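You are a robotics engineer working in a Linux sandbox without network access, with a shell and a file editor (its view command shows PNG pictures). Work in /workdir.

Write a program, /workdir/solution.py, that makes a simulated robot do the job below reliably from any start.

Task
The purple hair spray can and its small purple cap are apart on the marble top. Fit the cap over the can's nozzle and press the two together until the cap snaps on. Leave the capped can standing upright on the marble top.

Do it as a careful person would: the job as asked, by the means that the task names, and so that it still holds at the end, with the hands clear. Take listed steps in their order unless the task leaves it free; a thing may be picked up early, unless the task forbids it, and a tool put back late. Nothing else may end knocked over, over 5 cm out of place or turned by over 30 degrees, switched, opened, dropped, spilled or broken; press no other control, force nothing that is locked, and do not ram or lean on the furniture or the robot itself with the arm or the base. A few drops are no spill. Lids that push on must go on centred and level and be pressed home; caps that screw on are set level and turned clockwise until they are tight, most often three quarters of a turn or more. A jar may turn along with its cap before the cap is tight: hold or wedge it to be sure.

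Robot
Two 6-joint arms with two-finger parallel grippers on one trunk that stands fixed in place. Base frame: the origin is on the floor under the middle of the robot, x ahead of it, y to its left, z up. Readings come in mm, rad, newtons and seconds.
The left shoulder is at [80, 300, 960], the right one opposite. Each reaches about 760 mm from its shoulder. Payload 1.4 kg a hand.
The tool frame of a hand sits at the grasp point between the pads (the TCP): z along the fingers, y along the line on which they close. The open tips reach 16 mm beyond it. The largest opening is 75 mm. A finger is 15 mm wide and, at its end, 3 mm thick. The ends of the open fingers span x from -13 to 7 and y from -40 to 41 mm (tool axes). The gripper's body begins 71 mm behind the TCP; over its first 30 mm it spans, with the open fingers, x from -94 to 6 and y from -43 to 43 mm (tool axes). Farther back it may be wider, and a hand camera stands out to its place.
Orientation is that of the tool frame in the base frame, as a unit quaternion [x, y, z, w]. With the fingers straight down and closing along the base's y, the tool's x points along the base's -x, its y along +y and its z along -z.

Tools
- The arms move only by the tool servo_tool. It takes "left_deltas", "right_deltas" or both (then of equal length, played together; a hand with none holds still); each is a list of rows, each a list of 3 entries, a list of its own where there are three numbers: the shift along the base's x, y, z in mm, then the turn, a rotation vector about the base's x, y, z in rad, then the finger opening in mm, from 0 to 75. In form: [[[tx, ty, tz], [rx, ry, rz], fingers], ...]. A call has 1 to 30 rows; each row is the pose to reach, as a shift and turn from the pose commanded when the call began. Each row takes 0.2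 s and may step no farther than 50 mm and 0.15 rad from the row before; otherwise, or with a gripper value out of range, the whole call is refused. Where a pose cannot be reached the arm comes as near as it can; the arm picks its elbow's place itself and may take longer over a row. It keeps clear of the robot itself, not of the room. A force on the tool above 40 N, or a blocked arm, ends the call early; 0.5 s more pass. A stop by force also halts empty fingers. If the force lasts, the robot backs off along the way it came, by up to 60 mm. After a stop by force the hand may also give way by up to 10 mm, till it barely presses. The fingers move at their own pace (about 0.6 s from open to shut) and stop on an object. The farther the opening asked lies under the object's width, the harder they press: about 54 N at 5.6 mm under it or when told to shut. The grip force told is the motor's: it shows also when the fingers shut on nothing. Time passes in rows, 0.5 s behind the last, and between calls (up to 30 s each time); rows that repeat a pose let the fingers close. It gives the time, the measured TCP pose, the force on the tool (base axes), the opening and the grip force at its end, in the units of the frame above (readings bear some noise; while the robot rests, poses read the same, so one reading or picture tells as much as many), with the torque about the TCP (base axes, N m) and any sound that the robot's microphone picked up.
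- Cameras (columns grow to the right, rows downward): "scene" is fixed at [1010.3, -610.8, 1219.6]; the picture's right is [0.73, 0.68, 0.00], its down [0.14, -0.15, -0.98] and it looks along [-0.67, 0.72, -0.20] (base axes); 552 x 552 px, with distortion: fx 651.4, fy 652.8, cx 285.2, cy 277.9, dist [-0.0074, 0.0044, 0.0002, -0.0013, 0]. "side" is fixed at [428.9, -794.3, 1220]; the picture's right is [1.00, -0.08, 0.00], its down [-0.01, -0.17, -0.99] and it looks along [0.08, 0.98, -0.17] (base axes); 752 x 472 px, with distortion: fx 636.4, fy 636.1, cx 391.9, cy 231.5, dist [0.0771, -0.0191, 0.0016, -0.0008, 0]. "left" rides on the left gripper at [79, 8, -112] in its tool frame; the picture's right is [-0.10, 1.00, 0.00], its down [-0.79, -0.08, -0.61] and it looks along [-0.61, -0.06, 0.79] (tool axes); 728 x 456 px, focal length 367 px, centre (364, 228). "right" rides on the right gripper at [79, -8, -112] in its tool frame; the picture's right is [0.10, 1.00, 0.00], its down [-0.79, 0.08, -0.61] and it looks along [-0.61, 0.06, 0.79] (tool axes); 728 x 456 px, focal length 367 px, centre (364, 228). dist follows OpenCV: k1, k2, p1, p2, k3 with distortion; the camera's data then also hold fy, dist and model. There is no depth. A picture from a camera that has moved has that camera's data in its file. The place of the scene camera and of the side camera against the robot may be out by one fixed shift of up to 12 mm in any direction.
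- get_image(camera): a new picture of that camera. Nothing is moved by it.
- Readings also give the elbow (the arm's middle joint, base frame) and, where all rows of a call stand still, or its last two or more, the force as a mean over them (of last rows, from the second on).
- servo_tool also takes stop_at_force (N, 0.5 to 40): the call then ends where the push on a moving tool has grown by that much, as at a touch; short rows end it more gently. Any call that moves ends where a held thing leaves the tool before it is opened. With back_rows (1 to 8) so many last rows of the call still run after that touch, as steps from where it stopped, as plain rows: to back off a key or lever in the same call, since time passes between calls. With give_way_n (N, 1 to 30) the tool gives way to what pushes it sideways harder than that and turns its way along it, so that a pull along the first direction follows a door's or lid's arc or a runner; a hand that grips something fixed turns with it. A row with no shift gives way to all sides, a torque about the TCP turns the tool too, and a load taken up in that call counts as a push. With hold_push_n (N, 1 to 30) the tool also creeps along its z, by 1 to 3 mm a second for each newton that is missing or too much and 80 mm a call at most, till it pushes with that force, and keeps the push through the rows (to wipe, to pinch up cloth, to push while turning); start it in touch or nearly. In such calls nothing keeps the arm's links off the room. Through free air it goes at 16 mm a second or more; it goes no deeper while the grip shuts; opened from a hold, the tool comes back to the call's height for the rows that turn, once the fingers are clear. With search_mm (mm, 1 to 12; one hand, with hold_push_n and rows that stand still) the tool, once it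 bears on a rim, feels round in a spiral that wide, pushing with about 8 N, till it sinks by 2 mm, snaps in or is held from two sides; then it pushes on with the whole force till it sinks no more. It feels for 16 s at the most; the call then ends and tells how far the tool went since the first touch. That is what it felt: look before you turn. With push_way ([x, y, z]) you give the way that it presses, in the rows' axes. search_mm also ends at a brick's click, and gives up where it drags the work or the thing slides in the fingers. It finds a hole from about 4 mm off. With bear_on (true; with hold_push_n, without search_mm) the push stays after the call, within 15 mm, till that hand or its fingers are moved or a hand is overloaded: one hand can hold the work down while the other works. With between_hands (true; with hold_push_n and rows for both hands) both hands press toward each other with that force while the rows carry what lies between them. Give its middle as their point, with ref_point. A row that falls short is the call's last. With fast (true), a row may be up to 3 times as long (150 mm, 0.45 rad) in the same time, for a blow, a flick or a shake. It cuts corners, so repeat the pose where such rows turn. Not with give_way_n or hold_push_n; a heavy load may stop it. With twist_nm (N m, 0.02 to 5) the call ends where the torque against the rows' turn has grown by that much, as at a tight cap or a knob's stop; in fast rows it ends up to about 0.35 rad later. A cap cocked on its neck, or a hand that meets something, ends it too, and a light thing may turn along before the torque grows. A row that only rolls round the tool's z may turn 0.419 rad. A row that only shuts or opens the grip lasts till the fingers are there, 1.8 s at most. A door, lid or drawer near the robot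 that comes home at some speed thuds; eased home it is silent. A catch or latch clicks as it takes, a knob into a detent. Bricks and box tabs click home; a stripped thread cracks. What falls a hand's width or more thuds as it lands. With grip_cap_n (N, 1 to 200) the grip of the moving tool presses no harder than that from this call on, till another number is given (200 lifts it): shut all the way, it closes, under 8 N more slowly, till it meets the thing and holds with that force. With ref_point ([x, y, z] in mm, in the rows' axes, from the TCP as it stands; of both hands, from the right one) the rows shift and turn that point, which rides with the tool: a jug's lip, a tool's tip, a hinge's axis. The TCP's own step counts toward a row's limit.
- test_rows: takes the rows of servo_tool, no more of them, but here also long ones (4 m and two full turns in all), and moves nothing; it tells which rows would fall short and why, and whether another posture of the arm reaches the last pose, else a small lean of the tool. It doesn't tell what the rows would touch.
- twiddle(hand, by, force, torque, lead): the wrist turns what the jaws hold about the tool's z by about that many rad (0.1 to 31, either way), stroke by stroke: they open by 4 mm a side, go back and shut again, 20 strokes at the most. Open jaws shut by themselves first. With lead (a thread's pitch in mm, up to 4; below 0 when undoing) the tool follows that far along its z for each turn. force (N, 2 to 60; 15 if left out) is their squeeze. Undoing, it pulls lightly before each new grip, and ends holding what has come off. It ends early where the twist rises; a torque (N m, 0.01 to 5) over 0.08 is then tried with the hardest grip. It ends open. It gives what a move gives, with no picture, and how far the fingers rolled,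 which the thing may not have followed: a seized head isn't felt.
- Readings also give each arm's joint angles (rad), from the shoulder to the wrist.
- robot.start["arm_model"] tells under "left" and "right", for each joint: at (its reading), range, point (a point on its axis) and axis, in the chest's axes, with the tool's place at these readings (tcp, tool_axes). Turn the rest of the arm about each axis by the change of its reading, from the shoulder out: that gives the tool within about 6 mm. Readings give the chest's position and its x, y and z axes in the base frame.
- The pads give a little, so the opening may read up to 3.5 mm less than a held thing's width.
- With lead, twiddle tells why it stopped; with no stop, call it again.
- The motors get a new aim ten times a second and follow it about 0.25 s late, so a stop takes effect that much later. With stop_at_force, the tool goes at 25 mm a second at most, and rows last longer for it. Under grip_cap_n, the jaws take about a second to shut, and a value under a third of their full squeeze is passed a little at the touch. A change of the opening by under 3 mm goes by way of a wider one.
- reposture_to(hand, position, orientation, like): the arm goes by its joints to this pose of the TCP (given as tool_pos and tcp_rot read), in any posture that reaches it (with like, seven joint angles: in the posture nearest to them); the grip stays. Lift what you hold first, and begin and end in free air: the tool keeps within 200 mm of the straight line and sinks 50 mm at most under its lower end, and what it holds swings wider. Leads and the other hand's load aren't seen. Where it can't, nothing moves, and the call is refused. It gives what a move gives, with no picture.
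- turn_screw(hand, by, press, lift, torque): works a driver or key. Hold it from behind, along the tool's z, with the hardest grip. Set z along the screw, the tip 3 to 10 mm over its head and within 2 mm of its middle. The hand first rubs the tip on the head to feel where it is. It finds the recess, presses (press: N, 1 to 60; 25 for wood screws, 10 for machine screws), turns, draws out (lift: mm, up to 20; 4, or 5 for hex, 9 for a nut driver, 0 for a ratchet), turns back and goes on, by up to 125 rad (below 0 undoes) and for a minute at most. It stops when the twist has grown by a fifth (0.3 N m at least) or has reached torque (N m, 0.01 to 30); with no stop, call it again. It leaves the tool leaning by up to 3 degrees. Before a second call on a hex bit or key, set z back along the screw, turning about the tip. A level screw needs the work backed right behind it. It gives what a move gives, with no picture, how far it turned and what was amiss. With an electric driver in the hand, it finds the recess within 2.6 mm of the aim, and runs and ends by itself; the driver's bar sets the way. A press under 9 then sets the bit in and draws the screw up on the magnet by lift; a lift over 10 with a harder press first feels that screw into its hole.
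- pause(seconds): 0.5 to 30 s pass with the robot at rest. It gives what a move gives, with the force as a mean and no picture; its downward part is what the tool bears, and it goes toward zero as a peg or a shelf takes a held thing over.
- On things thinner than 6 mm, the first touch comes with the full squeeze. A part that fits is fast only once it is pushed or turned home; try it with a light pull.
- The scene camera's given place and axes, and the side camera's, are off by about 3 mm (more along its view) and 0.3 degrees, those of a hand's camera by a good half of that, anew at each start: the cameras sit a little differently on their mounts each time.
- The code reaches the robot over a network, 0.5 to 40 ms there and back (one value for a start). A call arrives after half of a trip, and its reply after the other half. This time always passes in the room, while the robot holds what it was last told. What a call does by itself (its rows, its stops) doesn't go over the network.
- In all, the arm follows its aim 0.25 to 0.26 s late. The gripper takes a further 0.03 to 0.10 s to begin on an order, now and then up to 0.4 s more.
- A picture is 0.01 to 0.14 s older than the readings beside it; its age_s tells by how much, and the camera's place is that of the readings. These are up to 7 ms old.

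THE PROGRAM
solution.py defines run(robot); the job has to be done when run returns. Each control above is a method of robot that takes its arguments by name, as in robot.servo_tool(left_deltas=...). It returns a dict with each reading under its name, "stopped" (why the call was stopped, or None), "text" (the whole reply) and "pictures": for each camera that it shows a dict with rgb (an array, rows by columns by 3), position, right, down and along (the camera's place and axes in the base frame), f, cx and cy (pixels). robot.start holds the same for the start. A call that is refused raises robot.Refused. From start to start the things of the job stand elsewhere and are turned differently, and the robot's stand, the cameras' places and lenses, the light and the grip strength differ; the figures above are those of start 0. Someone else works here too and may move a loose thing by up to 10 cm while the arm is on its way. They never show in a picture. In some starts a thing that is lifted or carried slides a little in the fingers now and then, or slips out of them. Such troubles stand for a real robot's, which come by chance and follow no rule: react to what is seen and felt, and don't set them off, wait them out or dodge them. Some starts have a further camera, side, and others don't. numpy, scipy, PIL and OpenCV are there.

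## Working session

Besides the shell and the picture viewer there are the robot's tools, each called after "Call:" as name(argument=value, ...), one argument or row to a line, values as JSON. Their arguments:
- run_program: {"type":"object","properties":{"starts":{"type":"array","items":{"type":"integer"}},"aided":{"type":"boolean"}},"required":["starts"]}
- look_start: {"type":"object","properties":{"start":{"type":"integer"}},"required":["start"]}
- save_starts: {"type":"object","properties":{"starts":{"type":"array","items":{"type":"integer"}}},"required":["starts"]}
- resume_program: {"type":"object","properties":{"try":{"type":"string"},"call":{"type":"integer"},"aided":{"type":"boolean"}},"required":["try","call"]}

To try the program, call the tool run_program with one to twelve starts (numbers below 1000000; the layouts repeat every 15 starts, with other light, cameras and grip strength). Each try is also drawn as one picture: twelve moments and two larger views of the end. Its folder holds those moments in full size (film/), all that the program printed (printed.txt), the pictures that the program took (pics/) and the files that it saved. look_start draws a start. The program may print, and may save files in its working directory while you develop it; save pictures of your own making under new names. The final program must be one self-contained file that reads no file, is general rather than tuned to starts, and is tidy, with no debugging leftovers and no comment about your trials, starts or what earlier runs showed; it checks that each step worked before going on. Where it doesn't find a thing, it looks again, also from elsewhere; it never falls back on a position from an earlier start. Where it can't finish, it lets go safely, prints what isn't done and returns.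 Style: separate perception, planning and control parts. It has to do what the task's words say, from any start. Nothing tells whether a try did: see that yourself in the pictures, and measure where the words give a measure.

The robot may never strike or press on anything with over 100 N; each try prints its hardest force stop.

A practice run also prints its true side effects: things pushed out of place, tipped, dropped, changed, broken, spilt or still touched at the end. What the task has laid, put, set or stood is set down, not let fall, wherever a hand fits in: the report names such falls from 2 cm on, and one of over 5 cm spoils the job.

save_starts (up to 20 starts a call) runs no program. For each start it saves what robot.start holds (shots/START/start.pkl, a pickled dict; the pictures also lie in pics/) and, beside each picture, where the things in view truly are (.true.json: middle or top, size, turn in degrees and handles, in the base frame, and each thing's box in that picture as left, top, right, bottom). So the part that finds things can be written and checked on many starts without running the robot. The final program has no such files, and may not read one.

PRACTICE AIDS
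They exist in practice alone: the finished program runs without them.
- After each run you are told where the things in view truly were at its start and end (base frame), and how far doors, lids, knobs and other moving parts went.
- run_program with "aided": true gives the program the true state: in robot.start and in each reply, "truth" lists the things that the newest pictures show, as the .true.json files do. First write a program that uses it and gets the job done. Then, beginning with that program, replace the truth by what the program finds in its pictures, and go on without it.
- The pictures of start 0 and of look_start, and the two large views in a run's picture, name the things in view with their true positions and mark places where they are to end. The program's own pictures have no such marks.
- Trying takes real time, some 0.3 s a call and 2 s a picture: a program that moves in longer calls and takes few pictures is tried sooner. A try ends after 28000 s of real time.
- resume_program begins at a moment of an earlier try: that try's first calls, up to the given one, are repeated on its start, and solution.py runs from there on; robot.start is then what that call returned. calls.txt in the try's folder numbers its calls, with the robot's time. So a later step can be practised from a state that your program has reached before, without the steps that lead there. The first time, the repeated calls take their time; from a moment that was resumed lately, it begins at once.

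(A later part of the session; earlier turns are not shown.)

Call:
run_program(
  starts=[124,125,126,127,128,129,130,131,132,133,134,135],
)

```text
start 124: the program ran to its end; ended at 62 s after 65 calls; force stops 0; side effects: none; picture: runs/011_start124/film.png
truly, at the start (base frame, mm): hair spray can middle [539.0, -108.0, 937.0], turned 150.0 degrees; lid middle [500.0, 80.0, 881.0], turned -90.0 degrees; sponge middle [670.0, -270.0, 876.0]; plastic cup middle [690.0, -400.0, 910.0], turned -90.0 degrees; squeegee middle [720.0, 150.0, 872.0], turned -90.0 degrees; microfibre cloth middle [761.0, 509.0, 863.0], its own corners [[595.0, 679.0, 863.0], [593.0, 355.0, 863.0], [916.0, 347.0, 865.0], [918.0, 670.0, 863.0]], 100% lying open; bud vase middle [830.0, -250.0, 935.0], turned -90.0 degrees; right cupboard door middle [371.0, -196.0, 462.0], turned to 0.0 degrees (shut 0.0, open 105.0)
truly, at the end (base frame, mm): hair spray can middle [539.0, -108.0, 937.0], turned 150.0 degrees; lid middle [539.0, -108.0, 1004.0], turned -109.0 degrees; sponge middle [670.0, -270.0, 876.0]
truly, parts that move: right cupboard door turns from 0 (shut) to 105 (open) degrees: 0 at the start, 0 to 0 on the way, 0 at the end; glass spray trigger turns from 0 (shut) to 20 (open) degrees: -0 at the start, -0 to -0 on the way, -0 at the end; bathroom spray trigger turns from 0 (shut) to 20 (open) degrees: -0 at the start, -0 to -0 on the way, -0 at the end
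Done: the cap has snapped on and the can stands upright.

start 125: the program ran to its end; ended at 61 s after 64 calls; force stops 0; side effects: none; picture: runs/011_start125/film.png
truly, at the start (base frame, mm): hair spray can middle [561.0, -40.0, 937.0], turned -172.0 degrees; lid middle [500.0, 80.0, 881.0], turned -90.0 degrees; squeegee middle [720.0, 150.0, 872.0], turned -90.0 degrees; microfibre cloth middle [761.0, 509.0, 863.0], its own corners [[595.0, 679.0, 863.0], [593.0, 355.0, 863.0], [916.0, 347.0, 865.0], [918.0, 670.0, 863.0]], 100% lying open; right cupboard door middle [371.0, -196.0, 462.0], turned to 0.0 degrees (shut 0.0, open 105.0)
truly, at the end (base frame, mm): hair spray can middle [559.0, -41.0, 937.0], turned -171.0 degrees; lid middle [559.0, -41.0, 1004.0], turned -102.0 degrees; sponge middle [670.0, -270.0, 876.0]
truly, parts that move: right cupboard door turns from 0 (shut) to 105 (open) degrees: 0 at the start, 0 to 0 on the way, 0 at the end; glass spray trigger turns from 0 (shut) to 20 (open) degrees: -0 at the start, -0 to -0 on the way, -0 at the end; bathroom spray trigger turns from 0 (shut) to 20 (open) degrees: -0 at the start, -0 to -0 on the way, -0 at the end
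Done: the cap has snapped on and the can stands upright.

start 126: the program ran to its end; ended at 94 s after 100 calls; force stops 0; side effects: none; picture: runs/011_start126/film.png
truly, at the start (base frame, mm): hair spray can middle [639.0, -70.0, 937.0], turned -153.0 degrees; lid middle [650.0, 80.0, 881.0], turned -90.0 degrees; top left drawer middle [726.0, 475.0, 693.0], slid to -0.0 (shut 0.0, open 420.0); sponge middle [820.0, -270.0, 876.0]
truly, at the end (base frame, mm): hair spray can middle [515.0, -11.0, 937.0], turned -143.0 degrees; lid middle [515.0, -11.0, 1004.0], turned -103.0 degrees
truly, parts that move: top left drawer slides from 0 (shut) to 420 (open) mm: -0 at the start, -0 to -0 on the way, -0 at the end; left cupboard door turns from 0 (shut) to 105 (open) degrees: 0 at the start, 0 to 0 on the way, 0 at the end
Done: the cap has snapped on and the can stands upright.

start 127: the program ran to its end; ended at 59 s after 61 calls; force stops 0; side effects: none; picture: runs/011_start127/film.png
truly, at the start (base frame, mm): hair spray can middle [568.0, -32.0, 937.0], turned -164.0 degrees; lid middle [500.0, 80.0, 881.0], turned -90.0 degrees; sponge middle [670.0, -270.0, 876.0]; plastic cup middle [690.0, -400.0, 910.0], turned -90.0 degrees; squeegee middle [720.0, 150.0, 872.0], turned -90.0 degrees; microfibre cloth middle [761.0, 509.0, 863.0], its own corners [[595.0, 679.0, 863.0], [593.0, 355.0, 863.0], [916.0, 347.0, 865.0], [918.0, 670.0, 863.0]], 100% lying open; right cupboard door middle [371.0, -196.0, 462.0], turned to 0.0 degrees (shut 0.0, open 105.0); bud vase middle [830.0, -250.0, 935.0], turned -90.0 degrees
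truly, at the end (base frame, mm): hair spray can middle [567.0, -32.0, 937.0], turned -164.0 degrees; lid middle [567.0, -32.0, 1004.0], turned -100.0 degrees; sponge middle [670.0, -270.0, 876.0]
truly, parts that move: right cupboard door turns from 0 (shut) to 105 (open) degrees: 0 at the start, 0 to 0 on the way, 0 at the end; left cupboard door turns from 0 (shut) to 105 (open) degrees: 0 at the start, 0 to 0 on the way, 0 at the end; glass spray trigger turns from 0 (shut) to 20 (open) degrees: -0 at the start, -0 to -0 on the way, -0 at the end; bathroom spray trigger turns from 0 (shut) to 20 (open) degrees: -0 at the start, -0 to -0 on the way, -0 at the end
Done: the cap has snapped on and the can stands upright.

start 128: the program ran to its end; ended at 66 s after 68 calls; force stops 0; side effects: none; picture: runs/011_start128/film.png
truly, at the start (base frame, mm): hair spray can middle [459.0, -98.0, 937.0], turned -175.0 degrees; lid middle [550.0, 30.0, 881.0], turned -90.0 degrees; sponge middle [720.0, -320.0, 876.0]; top left drawer middle [626.0, 425.0, 693.0], slid to -0.0 (shut 0.0, open 420.0); right cupboard door middle [421.0, -246.0, 462.0], turned to 0.0 degrees (shut 0.0, open 105.0); top right drawer middle [626.0, -615.0, 693.0], slid to 0.0 (shut 0.0, open 420.0); microfibre cloth middle [811.0, 459.0, 863.0], its own corners [[645.0, 629.0, 863.0], [643.0, 305.0, 863.0], [966.0, 297.0, 865.0], [968.0, 620.0, 863.0]], 100% lying open; squeegee middle [770.0, 100.0, 872.0], turned -90.0 degrees
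truly, at the end (base frame, mm): hair spray can middle [458.0, -96.0, 937.0], turned -175.0 degrees; lid middle [458.0, -96.0, 1004.0], turned -108.0 degrees
truly, parts that move: top left drawer slides from 0 (shut) to 420 (open) mm: -0 at the start, -0 to -0 on the way, -0 at the end; right cupboard door turns from 0 (shut) to 105 (open) degrees: 0 at the start, 0 to 0 on the way, 0 at the end; top right drawer slides from 0 (shut) to 420 (open) mm: 0 at the start, 0 to 0 on the way, 0 at the end; left cupboard door turns from 0 (shut) to 105 (open) degrees: 0 at the start, 0 to 0 on the way, 0 at the end; glass spray trigger turns from 0 (shut) to 20 (open) degrees: -0 at the start, -0 to -0 on the way, -0 at the end
Done: the cap has snapped on and the can stands upright.

start 129: the program ran to its end; ended at 67 s after 73 calls; force stops 0; side effects: none; picture: runs/011_start129/film.png
truly, at the start (base frame, mm): hair spray can middle [473.0, -131.0, 937.0], turned 84.0 degrees; lid middle [500.0, 80.0, 881.0], turned -90.0 degrees; sponge middle [670.0, -270.0, 876.0]; plastic cup middle [690.0, -400.0, 910.0], turned -90.0 degrees; top left drawer middle [576.0, 475.0, 693.0], slid to -0.0 (shut 0.0, open 420.0); top right drawer middle [576.0, -565.0, 693.0], slid to 0.0 (shut 0.0, open 420.0); squeegee middle [720.0, 150.0, 872.0], turned -90.0 degrees; microfibre cloth middle [761.0, 509.0, 863.0], its own corners [[595.0, 679.0, 863.0], [593.0, 355.0, 863.0], [916.0, 347.0, 865.0], [918.0, 670.0, 863.0]], 100% lying open; bud vase middle [830.0, -250.0, 935.0], turned -90.0 degrees; right cupboard door middle [371.0, -196.0, 462.0], turned to 0.0 degrees (shut 0.0, open 105.0)
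truly, at the end (base frame, mm): hair spray can middle [473.0, -131.0, 937.0], turned 84.0 degrees; lid middle [473.0, -131.0, 1004.0], turned -107.0 degrees
truly, parts that move: top left drawer slides from 0 (shut) to 420 (open) mm: -0 at the start, -0 to -0 on the way, -0 at the end; top right drawer slides from 0 (shut) to 420 (open) mm: 0 at the start, 0 to 0 on the way, 0 at the end; right cupboard door turns from 0 (shut) to 105 (open) degrees: 0 at the start, 0 to 0 on the way, 0 at the end; left cupboard door turns from 0 (shut) to 105 (open) degrees: 0 at the start, 0 to 0 on the way, 0 at the end; glass spray trigger turns from 0 (shut) to 20 (open) degrees: -0 at the start, -0 to -0 on the way, -0 at the end
Done: the cap has snapped on and the can stands upright.

start 130: the program ran to its end; ended at 59 s after 60 calls; force stops 0; side effects: none; picture: runs/011_start130/film.png
truly, at the start (base frame, mm): hair spray can middle [533.0, -154.0, 937.0], turned -13.0 degrees; lid middle [550.0, 30.0, 881.0], turned -90.0 degrees; sponge middle [720.0, -320.0, 876.0]; top left drawer middle [626.0, 425.0, 693.0], slid to -0.0 (shut 0.0, open 420.0); plastic cup middle [740.0, -450.0, 910.0], turned -90.0 degrees; right cupboard door middle [421.0, -246.0, 462.0], turned to 0.0 degrees (shut 0.0, open 105.0); top right drawer middle [626.0, -615.0, 693.0], slid to 0.0 (shut 0.0, open 420.0); squeegee middle [770.0, 100.0, 872.0], turned -90.0 degrees; microfibre cloth middle [811.0, 459.0, 863.0], its own corners [[645.0, 629.0, 863.0], [643.0, 305.0, 863.0], [966.0, 297.0, 865.0], [968.0, 620.0, 863.0]], 100% lying open
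truly, at the end (base frame, mm): hair spray can middle [533.0, -153.0, 937.0], turned -13.0 degrees; lid middle [533.0, -153.0, 1004.0], turned -107.0 degrees
truly, parts that move: top left drawer slides from 0 (shut) to 420 (open) mm: -0 at the start, -0 to -0 on the way, -0 at the end; right cupboard door turns from 0 (shut) to 105 (open) degrees: 0 at the start, 0 to 0 on the way, 0 at the end; top right drawer slides from 0 (shut) to 420 (open) mm: 0 at the start, 0 to 0 on the way, 0 at the end; left cupboard door turns from 0 (shut) to 105 (open) degrees: 0 at the start, 0 to 0 on the way, 0 at the end
Done: the cap has snapped on and the can stands upright.

start 131: the program ran to its end; ended at 60 s after 62 calls; force stops 0; side effects: none; picture: runs/011_start131/film.png
truly, at the start (base frame, mm): hair spray can middle [583.0, -231.0, 937.0], turned 138.0 degrees; lid middle [550.0, 80.0, 881.0], turned -90.0 degrees; sponge middle [720.0, -270.0, 876.0]; top left drawer middle [626.0, 475.0, 693.0], slid to -0.0 (shut 0.0, open 420.0); plastic cup middle [740.0, -400.0, 910.0], turned -90.0 degrees; top right drawer middle [626.0, -565.0, 693.0], slid to 0.0 (shut 0.0, open 420.0); squeegee middle [770.0, 150.0, 872.0], turned -90.0 degrees; right cupboard door middle [421.0, -196.0, 462.0], turned to 0.0 degrees (shut 0.0, open 105.0)
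truly, at the end (base frame, mm): hair spray can middle [584.0, -231.0, 937.0], turned 138.0 degrees; lid middle [584.0, -231.0, 1004.0], turned -119.0 degrees; sponge middle [720.0, -270.0, 876.0]
truly, parts that move: top left drawer slides from 0 (shut) to 420 (open) mm: -0 at the start, -0 to -0 on the way, -0 at the end; top right drawer slides from 0 (shut) to 420 (open) mm: 0 at the start, 0 to 0 on the way, 0 at the end; right cupboard door turns from 0 (shut) to 105 (open) degrees: 0 at the start, 0 to 0 on the way, 0 at the end; left cupboard door turns from 0 (shut) to 105 (open) degrees: 0 at the start, 0 to 0 on the way, 0 at the end; soap dispenser pump slides from 0 (shut) to 13 (open) mm: -0 at the start, -0 to -0 on the way, -0 at the end; bathroom spray trigger turns from 0 (shut) to 20 (open) degrees: -0 at the start, -0 to -0 on the way, -0 at the end
Done: the cap has snapped on and the can stands upright.

start 132: the program ran to its end; ended at 57 s after 61 calls; force stops 0; side effects: none; picture: runs/011_start132/film.png
truly, at the start (base frame, mm): hair spray can middle [489.0, -159.0, 937.0], turned -64.0 degrees; lid middle [500.0, 80.0, 881.0], turned -90.0 degrees; sponge middle [670.0, -270.0, 876.0]; plastic cup middle [690.0, -400.0, 910.0], turned -90.0 degrees; top left drawer middle [576.0, 475.0, 693.0], slid to -0.0 (shut 0.0, open 420.0); top right drawer middle [576.0, -565.0, 693.0], slid to 0.0 (shut 0.0, open 420.0); squeegee middle [720.0, 150.0, 872.0], turned -90.0 degrees; microfibre cloth middle [761.0, 509.0, 863.0], its own corners [[595.0, 679.0, 863.0], [593.0, 355.0, 863.0], [916.0, 347.0, 865.0], [918.0, 670.0, 863.0]], 100% lying open; bud vase middle [830.0, -250.0, 935.0], turned -90.0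 degrees; right cupboard door middle [371.0, -196.0, 462.0], turned to 0.0 degrees (shut 0.0, open 105.0)
truly, at the end (base frame, mm): hair spray can middle [489.0, -159.0, 937.0], turned -63.0 degrees; lid middle [489.0, -159.0, 1004.0], turned -114.0 degrees; sponge middle [670.0, -270.0, 876.0]
truly, parts that move: top left drawer slides from 0 (shut) to 420 (open) mm: -0 at the start, -0 to -0 on the way, -0 at the end; top right drawer slides from 0 (shut) to 420 (open) mm: 0 at the start, 0 to 0 on the way, 0 at the end; right cupboard door turns from 0 (shut) to 105 (open) degrees: 0 at the start, 0 to 0 on the way, 0 at the end; left cupboard door turns from 0 (shut) to 105 (open) degrees: 0 at the start, 0 to 0 on the way, 0 at the end; glass spray trigger turns from 0 (shut) to 20 (open) degrees: -0 at the start, -0 to -0 on the way, -0 at the end
Done: the cap has snapped on and the can stands upright.

start 133: the program ran to its end; ended at 82 s after 87 calls; force stops 0; side effects: none; picture: runs/011_start133/film.png
truly, at the start (base frame, mm): hair spray can middle [616.0, -3.0, 937.0], turned -48.0 degrees; lid middle [550.0, 130.0, 881.0], turned -90.0 degrees; sponge middle [720.0, -220.0, 876.0]; plastic cup middle [740.0, -350.0, 910.0], turned -90.0 degrees; top right drawer middle [626.0, -515.0, 693.0], slid to 0.0 (shut 0.0, open 420.0); top left drawer middle [626.0, 525.0, 693.0], slid to -0.0 (shut 0.0, open 420.0); squeegee middle [770.0, 200.0, 872.0], turned -90.0 degrees; left cupboard door middle [421.0, 156.0, 462.0], turned to 0.0 degrees (shut 0.0, open 105.0)
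truly, at the end (base frame, mm): hair spray can middle [525.0, -2.0, 937.0], turned -48.0 degrees; lid middle [525.0, -2.0, 1004.0], turned -103.0 degrees
truly, parts that move: top right drawer slides from 0 (shut) to 420 (open) mm: 0 at the start, 0 to 0 on the way, 0 at the end; top left drawer slides from 0 (shut) to 420 (open) mm: -0 at the start, -0 to -0 on the way, -0 at the end; left cupboard door turns from 0 (shut) to 105 (open) degrees: 0 at the start, 0 to 0 on the way, 0 at the end; bathroom spray trigger turns from 0 (shut) to 20 (open) degrees: -0 at the start, -0 to -0 on the way, -0 at the end; glass spray trigger turns from 0 (shut) to 20 (open) degrees: -0 at the start, -0 to -0 on the way, -0 at the end
Done: the cap has snapped on and the can stands upright.

start 134: the program ran to its end; ended at 63 s after 65 calls; force stops 0; side effects: none; picture: runs/011_start134/film.png
truly, at the start (base frame, mm): hair spray can middle [523.0, -70.0, 937.0], turned 148.0 degrees; sponge middle [670.0, -320.0, 876.0]; lid middle [500.0, 30.0, 881.0], turned -90.0 degrees; top left drawer middle [576.0, 425.0, 693.0], slid to -0.0 (shut 0.0, open 420.0); plastic cup middle [690.0, -450.0, 910.0], turned -90.0 degrees; microfibre cloth middle [761.0, 459.0, 863.0], its own corners [[595.0, 629.0, 863.0], [593.0, 305.0, 863.0], [916.0, 297.0, 865.0], [918.0, 620.0, 863.0]], 100% lying open; squeegee middle [720.0, 100.0, 872.0], turned -90.0 degrees; top right drawer middle [576.0, -615.0, 693.0], slid to 0.0 (shut 0.0, open 420.0); right cupboard door middle [371.0, -246.0, 462.0], turned to 0.0 degrees (shut 0.0, open 105.0); bud vase middle [830.0, -300.0, 935.0], turned -90.0 degrees
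truly, at the end (base frame, mm): hair spray can middle [523.0, -70.0, 937.0], turned 148.0 degrees; lid middle [523.0, -70.0, 1004.0], turned -96.0 degrees; sponge middle [670.0, -320.0, 876.0]
truly, parts that move: top left drawer slides from 0 (shut) to 420 (open) mm: -0 at the start, -0 to -0 on the way, -0 at the end; top right drawer slides from 0 (shut) to 420 (open) mm: 0 at the start, 0 to 0 on the way, 0 at the end; right cupboard door turns from 0 (shut) to 105 (open) degrees: 0 at the start, 0 to 0 on the way, 0 at the end; left cupboard door turns from 0 (shut) to 105 (open) degrees: 0 at the start, 0 to 0 on the way, 0 at the end; glass spray trigger turns from 0 (shut) to 20 (open) degrees: -0 at the start, -0 to -0 on the way, -0 at the end; bathroom spray trigger turns from 0 (shut) to 20 (open) degrees: -0 at the start, -0 to -0 on the way, -0 at the end
Done: the cap has snapped on and the can stands upright.

start 135: the program ran to its end; ended at 91 s after 90 calls; force stops 0; side effects: none; picture: runs/011_start135/film.png
truly, at the start (base frame, mm): hair spray can middle [594.0, -154.0, 937.0], turned -88.0 degrees; lid middle [650.0, 180.0, 881.0], turned -90.0 degrees; top right drawer middle [726.0, -465.0, 693.0], slid to 0.0 (shut 0.0, open 420.0); sponge middle [820.0, -170.0, 876.0]; plastic cup middle [840.0, -300.0, 910.0], turned -90.0 degrees
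truly, at the end (base frame, mm): hair spray can middle [503.0, -75.0, 937.0], turned -78.0 degrees; lid middle [503.0, -75.0, 1004.0], turned -119.0 degrees
truly, parts that move: top right drawer slides from 0 (shut) to 420 (open) mm: 0 at the start, 0 to 0 on the way, 0 at the end; left cupboard door turns from 0 (shut) to 105 (open) degrees: 0 at the start, 0 to 0 on the way, 0 at the end; top left drawer slides from 0 (shut) to 420 (open) mm: -0 at the start, -0 to -0 on the way, -0 at the end
Done: the cap has snapped on and the can stands upright.
```

```bash
cd /workdir && ls && wc -l src/* && cat src/a_head.py src/b_perception.py
```

```text
exp
pics
runs
shots
solution.py
src
start0
tools
view
   59 src/a_head.py
  294 src/b_perception.py
  169 src/c_planning.py
  163 src/d_control.py
  292 src/e_job.py
   28 src/z_debug.py
 1005 total
"""Put the purple cap on the hair spray can, press it home and leave the can standing.

The arms' readings are degrees off and their joints stick, so every approach is steered by the
hand's own camera: outlines of the cap and of the can's label are fitted to the purple edges, and
the same fits show how the hand truly leans. Lengths are in mm, angles in rad.
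"""
from contextlib import suppress
from dataclasses import dataclass, replace

import cv2
import numpy as np
from scipy.ndimage import map_coordinates
from scipy.optimize import least_squares
from scipy.spatial.transform import Rotation

AHEAD, _, UP = np.eye(3)
TOP_Z = 860.0

CAN_RADIUS, CAN_HEIGHT = 22.5, 154.0
LABEL_LOW, LABEL_HIGH, BAND = 3.3, 117.2, 7.5
CAP_RIM, CAP_CROWN, CAP_HEIGHT, CAP_FILLET = 22.7, 22.2, 41.6, 4.6
SEAT = 121.8  # height of the cap's rim on the can once it has snapped on

OPEN, SHUT = 75.0, 0.0


class Setback(Exception):
    """A step did not work out; the scene has to be looked at anew."""


class Lost(Setback):
    """A thing is not where it was last seen."""


def unit(v):
    return v / np.linalg.norm(v, axis=-1, keepdims=True)


def square_to(v, axis):
    """The part of v that is square to the unit vector axis."""
    return v - (v @ axis)[..., None] * axis


def turn(rotvec):
    return Rotation.from_rotvec(rotvec).as_matrix()


def turn_between(axes, goal):
    return Rotation.from_matrix(goal @ axes.T).as_rotvec()


def angle_between(a, b):
    return np.arccos(np.clip(a @ b, -1, 1))


def level_distance(a, b):
    return np.linalg.norm(a[..., :2] - b[..., :2], axis=-1)


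# ---------------------------------------------------------------------------------------------
# Perception
# ---------------------------------------------------------------------------------------------

@dataclass
class Sighting:
    """The pose of the cap or the can: the middle of its foot and its axis."""
    foot: np.ndarray
    axis: np.ndarray
    quality: float = 0.0  # share of the outline in the picture that lies on an edge
    cover: float = 0.0  # the same, of the whole outline

    def at(self, height):
        return self.foot + height * self.axis


class View:
    """One picture with its camera and its maps of purple."""

    def __init__(self, picture):
        self.position = np.array(picture["position"], float)
        self.axes = np.array([picture["right"], picture["down"], picture["along"]], float)
        self.focal = np.array([picture["f"], picture.get("fy", picture["f"])], float)
        self.centre = np.array([picture["cx"], picture["cy"]], float)
        self.dist = np.array(picture.get("dist", np.zeros(5)), float)
        rgb = cv2.GaussianBlur(np.asarray(picture["rgb"], np.float32), (0, 0), 0.7)
        self.size = np.array(rgb.shape[1::-1])
        peak = rgb.max(-1)
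        pale = rgb[(peak >= np.percentile(peak[peak < 250], 60)) & (peak < 250)]
        white = np.median(pale / pale.mean(-1, keepdims=True), axis=0)
        self.rgb = rgb / white ** 0.7
        red, green, blue = np.moveaxis(self.rgb, -1, 0)
        self.tint = (red + blue) / 2 - 1.08 * green
        self.purple = (np.minimum(red, blue) - green > 2.5 + 0.05 * peak) & (blue > 0.9 * red)
        near_purple = cv2.blur(self.purple.astype(np.float32), (25, 25)) > 0.1
        self.body = self.purple | (near_purple & (peak < 0.14 * np.median(pale)))  # purple is black in deep shade
        self.marble = (peak > 0.5 * np.median(pale)) & (np.ptp(self.rgb, axis=-1) < 0.25 * peak)

    def swing(self, rotation, pivot):
        """Correct the camera's pose by a rotation about a point."""
        self.position = pivot + rotation @ (self.position - pivot)
        self.axes = self.axes @ rotation.T

    def project(self, points):
        local = (points - self.position) @ self.axes.T
        depth = np.maximum(local[..., 2], 1.0)
        x, y = local[..., 0] / depth, local[..., 1] / depth
        k1, k2, p1, p2, k3 = self.dist
        r2 = np.minimum(x * x + y * y, 2.0)
        gain = 1 + r2 * (k1 + r2 * (k2 + r2 * k3))
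        u = x * gain + 2 * p1 * x * y + p2 * (r2 + 2 * x * x)
        v = y * gain + p1 * (r2 + 2 * y * y) + 2 * p2 * x * y
        return np.stack([u, v], -1) * self.focal + self.centre

    def rays(self, pixels):
        flat = ((pixels - self.centre) / self.focal).reshape(-1, 1, 2)
        flat = cv2.undistortPoints(flat, np.eye(3), self.dist).reshape(-1, 2)
        return unit(np.c_[flat, np.ones(len(flat))] @ self.axes)

    def shows(self, pixels, margin=0):
        return np.all((pixels >= margin) & (pixels <= self.size - 1 - margin), axis=-1)

    def sample(self, image, pixels):
        index = np.clip(np.rint(pixels), 0, self.size - 1).astype(int)
        return image[index[..., 1], index[..., 0]]

    def shows_marble(self, points):
        pixels = self.project(points)
        return self.shows(pixels) & self.sample(self.marble, pixels)

    def facing(self, foot, axis):
        """Rows: from a thing toward the camera, sideways, and along the thing's axis."""
        front = unit(square_to(self.position - foot, axis))
        return np.stack([front, np.cross(axis, front), np.broadcast_to(axis, front.shape)], -2)


def ring(radius, height, angles):
    return np.c_[radius * np.cos(angles), radius * np.sin(angles), np.full(len(angles), height)]


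def probe(sideways, heights, purple, depth=None, weight=0.85):
    """Points on a thing's near wall (or at a depth) that should, or should not, show purple."""
    return np.array([(np.sqrt(max(CAN_RADIUS ** 2 - y * y, 0)) if depth is None else depth, y, z)
                     for y in sideways for z in heights]), purple, weight


ROUND = np.linspace(0, 2 * np.pi, 96, endpoint=False)
ACROSS = (-18, -9, 0, 9, 18)


class Cap:
    """The cap: all purple, a cylinder whose closed end has a rounded edge."""
    name = "cap"
    anchor = CAP_HEIGHT / 2
    probes = [probe(ACROSS, (4, 12), True), probe(ACROSS, (20, 28), True), probe(ACROSS, (35,), True),
              probe((-19, 19), (6, 15, 24, 33), True),
              probe((-27,), (5, 15, 25, 35), False), probe((27,), (5, 15, 25, 35), False),
              probe(ACROSS, (-5,), False), probe((-12, 0, 12), (48,), False, depth=-16)]
    hull = np.vstack([ring(CAP_RIM, 0.0, ROUND)] + [
        ring(CAP_CROWN - CAP_FILLET * (1 - np.cos(a)), CAP_HEIGHT - CAP_FILLET * (1 - np.sin(a)), ROUND)
        for a in np.linspace(0, np.pi / 2, 6)])

    @classmethod
    def outline(cls, view, thing):
        """Points of the silhouette, each with a direction along it and one out of it."""
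        points = thing.foot + cls.hull @ view.facing(thing.foot, thing.axis)
        pixels = view.project(points)
        loop = cv2.convexHull(pixels.astype(np.float32), returnPoints=False)[:, 0]
        loop = np.r_[loop, loop[0]]
        length = np.r_[0, np.cumsum(np.linalg.norm(np.diff(pixels[loop], axis=0), axis=1))]
        marks = np.linspace(0, length[-1], 120, endpoint=False)
        points = np.stack([np.interp(marks, length, points[loop, i]) for i in range(3)], -1)
        return points, np.roll(points, -1, 0) - np.roll(points, 1, 0), points - thing.at(cls.anchor)


class Can:
    """The can, known by the two purple bands that run all round the ends of its label."""
    name = "can"
    anchor = LABEL_HIGH - BAND / 2
    probes = [probe(ACROSS, (anchor,), True), probe((-19, 19), (anchor,), True),
              probe((-17, -13, 13, 17), (LABEL_LOW + 4,), True),
              probe(ACROSS, (LABEL_HIGH + 3, LABEL_HIGH + 12), False, weight=0.5), probe(ACROSS, (-3, -10), False),
              probe((-27,), (8, 40, 70, 100, anchor), False), probe((27,), (8, 40, 70, 100, anchor), False)]

    @staticmethod
    def outline(view, thing):
        """Points on the bands' outer edges, each with a direction along and one out of them."""
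        frame = view.facing(thing.foot, thing.axis)
        limb = np.arccos(min(CAN_RADIUS / ((view.position - thing.foot) @ frame[0]), 0.9))
        arc = np.arcsin(np.linspace(-0.94, 0.94, 30) * np.sin(limb))
        sides = np.array([-limb, limb])
        points, along, outward = [], [], []
        for height, sign in ((LABEL_LOW, -1), (LABEL_HIGH, 1)):
            points.append(ring(CAN_RADIUS, height, arc))
            along.append(ring(1.0, 0.0, arc + np.pi / 2))
            outward.append(np.tile(sign * UP, (len(arc), 1)))
            for depth in np.linspace(1.5, BAND - 1, 8):
                points.append(ring(CAN_RADIUS, height - sign * depth, sides))
                along.append(np.tile(UP, (2, 1)))
                outward.append(ring(1.0, 0.0, sides))
        return thing.foot + np.vstack(points) @ frame, np.vstack(along) @ frame, np.vstack(outward) @ frame


def find_edges(view, pixels, normals, reach):
    """How far along each normal the purple ends, and whether it does so within reach."""
    steps = np.arange(-reach - 3, reach + 3.01, 0.5)
    lines = pixels[:, None] + steps[:, None] * normals[:, None]
    tint = map_coordinates(view.tint, [lines[..., 1], lines[..., 0]], order=1, mode="nearest")
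    body = view.sample(view.body, lines)
    fall, ends = np.zeros_like(tint), np.zeros_like(body)
    fall[:, 2:-2] = tint[:, :-4] - tint[:, 4:]
    ends[:, 6:-6] = (body[:, :-12] | body[:, 3:-9]) & ~view.sample(view.purple, lines[:, 12:])
    score = np.where(ends, fall, 0) * (1 - 0.4 * (steps / reach) ** 2).clip(0)
    rows, best = np.arange(len(pixels))[:, None], score.argmax(1)[:, None]
    window = (best + np.arange(-4, 5)).clip(0, len(steps) - 1)
    weights = (fall[rows, window] - 0.5 * fall[rows, best]).clip(0)
    offsets = (weights * steps[window]).sum(1) / (weights.sum(1) + 1e-9)
    return offsets, (score.max(1) > 3) & view.shows(pixels + offsets[:, None] * normals, 3)


def refine(view, shape, guess, tilt_doubt, reaches=(12, 10, 7, 5, 4, 3, 3)):
    """Fit a shape's outline to the purple edges near a guess."""
    thing = guess
    prior = np.array([1 / 60, 1 / 60, 1 / 60, 1 / tilt_doubt, 1 / tilt_doubt]) ** 2
    for reach in reaches:
        points, along, outward = shape.outline(view, thing)
        pixels = view.project(points)
        tangents = view.project(points + 0.01 * along) - pixels
        normals = unit(tangents[:, ::-1] * [1, -1] + 1e-12)

        def outward_pace(motion):
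            return ((view.project(points + 1e-3 * motion) - pixels) * normals).sum(1) / 1e-3

        normals *= np.sign(outward_pace(outward))[:, None]
        offsets, found = find_edges(view, pixels, normals, reach)
        if found.sum() < 10:
            return Sighting(thing.foot, thing.axis)
        pivot, hinges = thing.at(shape.anchor), view.facing(thing.foot, thing.axis)[:2]
        motions = list(np.eye(3)) + [np.cross(hinge, points - pivot) for hinge in hinges]
        jacobian = np.stack([outward_pace(motion) for motion in motions], 1)
        pull = np.r_[guess.at(shape.anchor) - pivot, hinges @ np.cross(thing.axis, guess.axis)]
        step = np.zeros(5)
        for _ in range(5):
            weights = found / ((reach / 4) ** 2 + (offsets - jacobian @ step) ** 2)
            step = np.linalg.solve(jacobian.T @ (weights[:, None] * jacobian) + np.diag(prior),
                                   jacobian.T @ (weights * offsets) + prior * pull)
        axis = turn(step[3:] @ hinges) @ thing.axis
        thing = Sighting(pivot + step[:3] - shape.anchor * axis, axis)
    good = found & (np.abs(offsets - jacobian @ step) < 1.2)
    thing.quality, thing.cover = good.sum() / max(view.shows(pixels, 3).sum(), good.sum(), 1), good.mean()
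    return thing


def likeness(view, shape, feet, axis):
    """How well the purple in the picture matches the shape standing at each of the feet."""
    frames, score = view.facing(feet, axis), np.ones(len(feet))
    for points, purple, weight in shape.probes:
        pixels = view.project(feet[:, None] + points @ frames)
        hits = np.where(view.shows(pixels), view.sample(view.purple, pixels) == purple, 0.85)
        score *= 1 - weight * (1 - hits.mean(1))
    return score


def search(view, shape, allowed, tilt_doubt, axis=UP):
    """The best sighting of a shape among the places of its foot that are allowed, or None."""
    pixels = np.argwhere(view.purple)[:, ::-1].astype(float)
    if len(pixels) < 12:
        return None
    rays = view.rays(np.random.default_rng(0).permutation(pixels)[:2500])
    behind = CAN_RADIUS * unit(square_to(rays, axis)) - shape.anchor * axis
    feet = (view.position + np.geomspace(70, 3200, 130)[:, None, None] * rays + behind).reshape(-1, 3)
    feet = feet[allowed(feet)]
    scores = likeness(view, shape, feet, axis)
    best, best_merit = None, 0.3
    for _ in range(8):
        if not len(feet) or scores.max() < 0.25:
            break
        foot = feet[scores.argmax()]
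        others = np.linalg.norm(feet - foot, axis=1) > 0.05 * np.linalg.norm(foot - view.position)
        feet, scores = feet[others], scores[others]
        thing = refine(view, shape, Sighting(foot, axis), tilt_doubt)
        merit = thing.quality * likeness(view, shape, thing.foot[None], thing.axis)[0] ** 0.5
        if (merit > best_merit and thing.quality > 0.55 and thing.cover > 0.25 and allowed(thing.foot)
                and angle_between(thing.axis, axis) < 0.08 + 2 * tilt_doubt):
            best, best_merit = thing, merit
    return best


def on_top(view, tilt_doubt, avoid=None):
    """A test for feet that may stand on the marble top, as far as this view can tell."""
    def allowed(feet):
        slack = 25 + 1.7 * tilt_doubt * np.linalg.norm(feet - view.position, axis=-1)
        fits = (np.abs(feet[..., 2] - TOP_Z) < slack) & (feet[..., 0] > 250) & (feet[..., 0] < 1000)
        return fits if avoid is None else fits & (level_distance(feet, avoid) > 35)
    return allowed


def around(place, radius):
    """A test for feet near a place."""
    return lambda feet: np.linalg.norm(feet - place, axis=-1) < radius


def find_standing(view, shape, tilt_doubt, avoid=None):
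    """A clear sighting of a shape standing anywhere on the top, or None."""
    thing = search(view, shape, on_top(view, tilt_doubt, avoid), tilt_doubt)
    note('   find', shape.name, thing)
    return thing if thing is not None and thing.cover > 0.78 else None


def shows_capped(view, can):
    """Whether the cap is seen to sit on a can that stands at this place."""
    seat = can + SEAT * UP
    cap = search(view, Cap, around(seat, 35), 0.02)
    note('   on can', cap, seat)
    return cap is not None and cap.cover > 0.7 and cap.foot[2] > seat[2] - 12


@dataclass
class Glimpse:
    """A sighting of an upright thing in a tool's frame, with that tool's read pose."""
    position: np.ndarray
    read_axes: np.ndarray
    thing: Sighting
    anchor: float

    def place(self, skew):
        return self.position + self.read_axes @ skew @ self.thing.at(self.anchor) - self.anchor * UP


def fit_skew(glimpses, skew, doubt):
    """The turn from a hand's read axes to its true ones, from glimpses of one upright thing.

    The true turn makes the thing plumb and puts it in one place; older glimpses count for less.
    """
    newest = glimpses[-1]

    def misfit(x):
        rotation = skew @ turn(x[:3])
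        terms = [newest.read_axes @ skew @ x[:3] / [doubt, doubt, 0.06]]
        for glimpse in glimpses:
            drift = np.linalg.norm(glimpse.position - newest.position)
            ahead = unit(square_to(glimpse.read_axes[:, 2], UP))
            frame = np.array([ahead, np.cross(UP, ahead), UP])
            spread = 0.5 + 0.004 * np.linalg.norm(glimpse.thing.at(glimpse.anchor)) + 0.006 * drift
            sway = 0.007 if glimpse.thing.cover > 0.65 else 0.015
            lean = frame[:2] @ glimpse.read_axes @ rotation @ glimpse.thing.axis
            terms += [frame @ (glimpse.place(rotation) - x[3:]) / (np.array([2.5, 1.0, 2.0]) * spread),
                      lean / (np.array([2.5, 1.0]) * sway + 4e-5 * drift)]
        return np.concatenate(terms)

    start = np.r_[np.zeros(3), newest.place(skew)]
    return skew @ turn(least_squares(misfit, start, loss="soft_l1", x_scale=[0.01] * 3 + [1] * 3).x[:3])
```

```bash
cd /workdir && cat src/c_planning.py src/d_control.py
```

```text
# ---------------------------------------------------------------------------------------------
# Planning
# ---------------------------------------------------------------------------------------------

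@dataclass(frozen=True)
class Grasp:
    """How a thing is taken."""
    pitch: float  # of the fingers from straight down; any more and the hand's camera nears the top
    height: float  # of the grasp point over the thing's foot
    slope: float  # of the way in
    berth: float  # that the other thing has to keep from the way in


GRASPS = {Cap: Grasp(np.radians(48), 26.0, 0.5, 105.0), Can: Grasp(np.radians(60), 90.0, 0.15, 75.0)}
OTHER = {Cap: Can, Can: Cap}
HOVER = CAN_HEIGHT + 9  # height of the cap's rim as it passes over the nozzle
LOOKOUT_RADIUS, LOOKOUT_Z = 260.0, TOP_Z + 205
GLANCES = ((0.0, 0.7), (-0.2, 0.6), (0.2, 0.6), (-0.5, 0.7), (0.5, 0.7))  # swing and pitch at the lookout
MARGIN = 12.0  # of reach and berth that a plan has to leave
MOST_LEAN = 0.12  # by which the hand makes up for a thing that has turned in the fingers
SHIFTS = np.mgrid[-200:201:10, -200:201:10, 0:1].reshape(3, -1).T.astype(float)


def tool_axes(ahead, pitch):
    """The tool's axes with the fingers closing level and leaning from straight down toward ahead."""
    along = np.sin(pitch) * ahead - np.cos(pitch) * UP
    closing = np.cross(UP, ahead)
    return np.c_[np.cross(closing, along), closing, along]


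class Arm:
    """An arm's geometry, and its poses. It always reaches straight out from its base."""

    def __init__(self, model, chest):
        self.joints = np.flatnonzero(np.any(model["axis"], axis=1))
        self.points = np.array(model["point"])[self.joints] + chest
        self.hinges = unit(np.array(model["axis"])[self.joints])
        self.rest = np.array(model["at"])[self.joints]
        self.tcp = model["tcp"] + chest
        self.tcp_axes = Rotation.from_matrix(np.transpose(model["tool_axes"])).as_matrix()
        base, shoulder, elbow, wrist = self.points[:4]
        self.base = base * [1, 1, 0]
        self.shoulder = np.array([level_distance(shoulder, base), shoulder[2]])
        self.span = np.linalg.norm(elbow - shoulder) + np.linalg.norm(wrist - elbow)
        self.wrist = self.tcp_axes.T @ (wrist - self.tcp)

    def pose(self, angles):
        """The tool's position and axes at these joint angles, and its Jacobian."""
        rotation, offset, hinges = np.eye(3), np.zeros(3), []
        for point, axis, angle in zip(self.points, self.hinges, angles - self.rest):
            hinges.append((offset + rotation @ point, rotation @ axis))
            step = turn(axis * angle)
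            offset, rotation = offset + rotation @ (point - step @ point), rotation @ step
        position = offset + rotation @ self.tcp
        jacobian = np.array([np.r_[np.cross(axis, position - point), axis] for point, axis in hinges]).T
        return position, rotation @ self.tcp_axes, jacobian

    def ahead(self, place):
        return unit(square_to(place - self.base, UP))

    def reach(self, height, axes):
        """The farthest the tool gets from the base, with these axes for a reach along x."""
        wrist = axes @ self.wrist
        rise = height + wrist[2] - self.shoulder[1]
        return self.shoulder[0] + np.sqrt(np.maximum((self.span - 6) ** 2 - rise ** 2, 0)) - wrist[0]

    def lookout(self, place, glance=GLANCES[0]):
        """Facing a place, drawn back and high enough to swing over everything on the top."""
        swing, pitch = glance
        ahead = turn(swing * UP) @ self.ahead(place)
        return self.base + LOOKOUT_RADIUS * ahead + LOOKOUT_Z * UP, tool_axes(ahead, pitch)

    def grasping(self, shape, place, back):
        """On the way in to a thing that stands at a place, so far back from gripping it."""
        grasp, ahead = GRASPS[shape], self.ahead(place)
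        short = min(back, level_distance(place, self.base) - LOOKOUT_RADIUS)
        return place + (grasp.height + grasp.slope * back) * UP - short * ahead, tool_axes(ahead, grasp.pitch)

    def holding(self, shape, held, place):
        """With a thing that lies so in the tool's frame upright at a place."""
        axes = tool_axes(self.ahead(place), GRASPS[shape].pitch)
        lean = np.cross(axes @ held.axis, UP)
        axes = turn(lean * MOST_LEAN / max(np.linalg.norm(lean), MOST_LEAN)) @ axes
        return place - axes @ held.foot, axes


class Outlook:
    """Where one hand sees the cap and the can, and how much room it has to work on them.

    Each hand has its own, since each has its own errors. Places may be arrays of places.
    """

    def __init__(self, arm, skew, places, view=None):
        self.arm, self.skew, self.places, self.view = arm, skew, places, view

    @property
    def capped(self):
        return self.places[Cap][..., 2] - self.places[Can][..., 2] > SEAT * 0.75

    def shifted(self, shape, shifts):
        return Outlook(self.arm, self.skew, {**self.places, shape: self.places[shape] + shifts})

    def spare_reach(self, shape, place, lift):
        grasp = GRASPS[shape]
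        reach = self.arm.reach(place[..., 2] + grasp.height + lift, tool_axes(AHEAD, grasp.pitch) @ self.skew.T)
        radius = level_distance(place, self.arm.base)
        return np.minimum(reach - radius, radius - LOOKOUT_RADIUS - 100)

    def room_to_take(self, shape):
        place, other = self.places[shape], self.places[OTHER[shape]]
        ahead = self.arm.ahead(place)
        beside = place + np.minimum(((other - place) * ahead).sum(-1, keepdims=True), -40) * ahead
        berth = np.where(self.capped, np.inf, level_distance(other, beside) - GRASPS[shape].berth)
        return np.minimum(self.spare_reach(shape, place, 10), berth)

    def room_to_cap(self):
        return self.spare_reach(Cap, self.places[Can], HOVER)

    def room_for_job(self):
        return np.minimum(self.room_to_take(Cap), self.room_to_cap())


def lands_on_marble(outlooks, shape):
    """For each of the shifts, whether the hands' pictures show bare marble all round the new place."""
    patch = np.vstack([ring(radius, 0.0, ROUND[::6]) for radius in (15, 32, 48, 62)]) + SHIFTS[:, None]
    bare = np.linalg.norm(patch, axis=-1) < CAN_RADIUS + 12
    for outlook in outlooks:
        bare |= outlook.view.shows_marble(outlook.places[shape] + patch)
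    return bare.mean(1) > 0.97


def plan_relocation(outlooks):
    """The move of the cap or the can that helps most, as (hand's index, shape, shift), or None."""
    def prospects(outlook):
        taking, capping = outlook.room_to_take(Cap), outlook.room_to_cap()
        return (np.minimum(taking, 3 * MARGIN) + 1.5 * np.minimum(capping, 3 * MARGIN)
                + 60 * (np.minimum(taking, capping) > 2 * MARGIN))

    best, best_worth = None, max(prospects(outlook) for outlook in outlooks)
    for shape, effort in ((Cap, 5), (Can, 15)):
        worth = np.max([prospects(outlook.shifted(shape, SHIFTS)) for outlook in outlooks], axis=0)
        worth = worth - effort - 0.12 * np.linalg.norm(SHIFTS, axis=1)
        worth[~lands_on_marble(outlooks, shape)] = -np.inf
        for index, mover in enumerate(outlooks):
            room = np.min([mover.shifted(shape, share * SHIFTS).room_to_take(shape)
                           for share in np.linspace(0, 1, 6)], axis=0)
            option = np.where(room > 0, worth + 0.5 * np.minimum(room, 2 * MARGIN) - MARGIN, -np.inf)
            if option.max() > best_worth:
                best, best_worth = (index, shape, SHIFTS[option.argmax()]), option.max()
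    return best


def plan(outlooks):
    """The next step, as (hand's index, shape, shift); with no shift, that hand does the capping."""
    rooms = [outlook.room_for_job() for outlook in outlooks]
    relocation = plan_relocation(outlooks) if max(rooms) < MARGIN and not outlooks[0].capped else None
    if relocation is None and max(rooms) < -5:
        raise Setback("no hand has the reach and the room to go on")
    return relocation or (int(np.argmax(rooms)), Cap, None)


def plan_return(outlook, outlooks):
    """The least shift from the cap's old place that lets the hand stand it down clear of the can."""
    free = (outlook.shifted(Cap, SHIFTS).room_to_take(Cap) > -10) & lands_on_marble(outlooks, Cap)
    if outlook.room_to_take(Cap) > -10 or not free.any():
        return np.zeros(3)
    return SHIFTS[free][np.linalg.norm(SHIFTS[free], axis=1).argmin()]


# ---------------------------------------------------------------------------------------------
# Control
# ---------------------------------------------------------------------------------------------

STIFFNESS = np.array([80, 80, 80, 10, 10, 10]) * 1e3  # of the joints, N mm / rad
PRESS_STEP, PRESS_LIMIT = 2.0, 20.0  # N
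STILL = np.zeros(3)


@dataclass
class Load:
    """What a hand holds: its shape, its pose in the tool's frame and a place where it can stand."""
    shape: type
    held: Sighting
    home: np.ndarray


class Rig:
    """The robot, its latest readings and the count of snaps it has heard."""

    def __init__(self, robot):
        self.robot, self.readings, self.snaps = robot, robot.start, 0
        self.fixed_cameras = [name for name in ("scene", "side") if name in robot.start["pictures"]]

    def servo(self, **arguments):
        try:
            self.readings = self.robot.servo_tool(**arguments)
        except self.robot.Refused as refusal:
            raise Setback(f"a move was refused: {refusal}") from refusal
        self.snaps += "snap" in str(self.readings.get("heard"))
        if self.readings["stopped"]:
            raise Setback(f"a move was stopped: {self.readings['stopped']}")

    def view(self, camera):
        return View(self.robot.get_image(camera=camera)["pictures"][camera])


class Hand:
    """One arm, with what its camera has shown of the things and of the error in its read axes."""

    def __init__(self, rig, side):
        self.rig, self.side, self.grip, self.load = rig, side, OPEN, None
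        self.arm = Arm(rig.robot.start["arm_model"][side], np.array(rig.readings["chest position"]))
        self.skew, self.doubt = np.eye(3), 0.08
        self.glimpses = {}
        self.start_track()

    @property
    def position(self):
        return np.array(self.rig.readings[self.side + "_tool_pos"], float)

    @property
    def read_axes(self):
        return Rotation.from_quat(self.rig.readings[self.side + "_tcp_rot"]).as_matrix()

    @property
    def axes(self):
        return self.read_axes @ self.skew

    @property
    def angles(self):
        return np.array(self.rig.readings[self.side + "_joint angles"])[self.arm.joints]

    @property
    def opening(self):
        return self.rig.readings[self.side + "_opening"]

    @property
    def grips(self):
        return self.grip == SHUT and abs(self.opening - 2 * CAN_RADIUS) < 10

    @property
    def places(self):
        return {shape: glimpse.place(self.skew) for shape, glimpse in self.glimpses.items()}

    @property
    def outlook(self):
        return Outlook(self.arm, self.skew, self.places)

    def to_tool(self, thing):
        return replace(thing, foot=(thing.foot - self.position) @ self.axes, axis=thing.axis @ self.axes)

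    def to_base(self, thing):
        return replace(thing, foot=self.position + self.axes @ thing.foot, axis=self.axes @ thing.axis)

    def look(self):
        view = self.rig.view(self.side)
        view.swing(self.axes @ self.read_axes.T, self.position)
        return view

    def start_track(self):
        """Begin a new series of sightings of one thing."""
        self.track, self.track_skew, self.track_doubt = [], self.skew, self.doubt

    def remember(self, shape, thing):
        self.glimpses[shape] = Glimpse(self.position, self.read_axes, self.to_tool(thing), shape.anchor)

    def learn(self, view, shape, thing):
        """Remember a sighting of an upright thing, and correct the hand's axes and the view by it."""
        before = self.axes
        self.remember(shape, thing)
        self.track.append(self.glimpses[shape])
        self.skew = fit_skew(self.track, self.track_skew, self.track_doubt)
        if thing.cover > 0.65:
            self.doubt = 0.03
        view.swing(self.axes @ before.T, self.position)
        note(self.side, shape.name, self.to_base(self.track[-1].thing), 'skew', np.degrees(self.read_axes @ Rotation.from_matrix(self.skew).as_rotvec()), 'tcp', self.position)

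    def play(self, rows):
        self.rig.servo(**{self.side + "_deltas": [[shift.tolist(), spin.tolist(), self.grip] for shift, spin in rows]})

    def shift(self, shift, spin=STILL, pace=30.0):
        """Move by so much, easing in and out, at about so many mm a row."""
        count = min(int(np.ceil(max(1, np.linalg.norm(shift) / pace, np.linalg.norm(spin) / 0.09))), 30)
        shares = np.arange(1, count + 1) / count
        self.play([(share * shift, share * spin) for share in (shares + (1 - np.cos(np.pi * shares)) / 2) / 2])

    def move_to(self, position, axes, tolerance=15.0, pace=30.0, tries=5):
        """Move, then correct by the readings until the sticky joints are near enough."""
        gain = 1.0
        for _ in range(tries):
            self.shift(gain * (position - self.position), gain * turn_between(self.axes, axes), pace)
            miss = np.linalg.norm((position - self.position) * [1, 1, 0.5])
            if miss < tolerance and np.linalg.norm(turn_between(self.axes, axes)) < 0.012 * tolerance:
                return
            gain = 0.75
        note('   move_to missed', position - self.position, np.degrees(turn_between(self.axes, axes)))
        if miss > tolerance + 10:
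            raise Setback(f"the {self.side} arm fell short of its pose")

        self.grip = opening
        self.play([(STILL, STILL)] * 3)

    def carry_to(self, place, tolerance, pace=30.0, tries=5):
        self.move_to(*self.arm.holding(self.load.shape, self.load.held, place), tolerance, pace, tries)

    def withdraw(self):
        """Draw straight back to the lookout."""
        position, axes = self.arm.lookout(self.position)
        if np.linalg.norm(position - self.position) > 40:
            self.move_to(position, axes, 25)

    def press_down(self, position, axes):
        """Push down harder step by step until there is a snap, then ease off.

        A plain downward aim would fold the soft wrist and shove the work sideways, so each joint
        is wound up by its share of the load, while the tool's level place and axes are held.
        """
        def aim_at(new):
            (old_position, old_axes, _), (new_position, new_axes, _) = self.arm.pose(aims[-1]), self.arm.pose(new)
            self.shift(new_position - old_position, turn_between(old_axes, new_axes), pace=8)
            aims.append(new)
            note('press', len(aims) - 1, self.position - position, np.degrees(turn_between(axes, self.axes)), self.rig.readings[self.side + '_force'])

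        aims, snaps = [self.angles], self.rig.snaps
        while self.rig.snaps == snaps and len(aims) * PRESS_STEP <= PRESS_LIMIT:
            jacobian = self.arm.pose(self.angles)[2]
            error = np.r_[square_to(position - self.position, UP), turn_between(self.axes, axes)]
            aim_at(aims[-1] - PRESS_STEP * jacobian[2] / STIFFNESS + 0.7 * np.linalg.solve(jacobian, error))
        aim_at(aims[0] + 0.15 * (aims[-1] - aims[0]))
```

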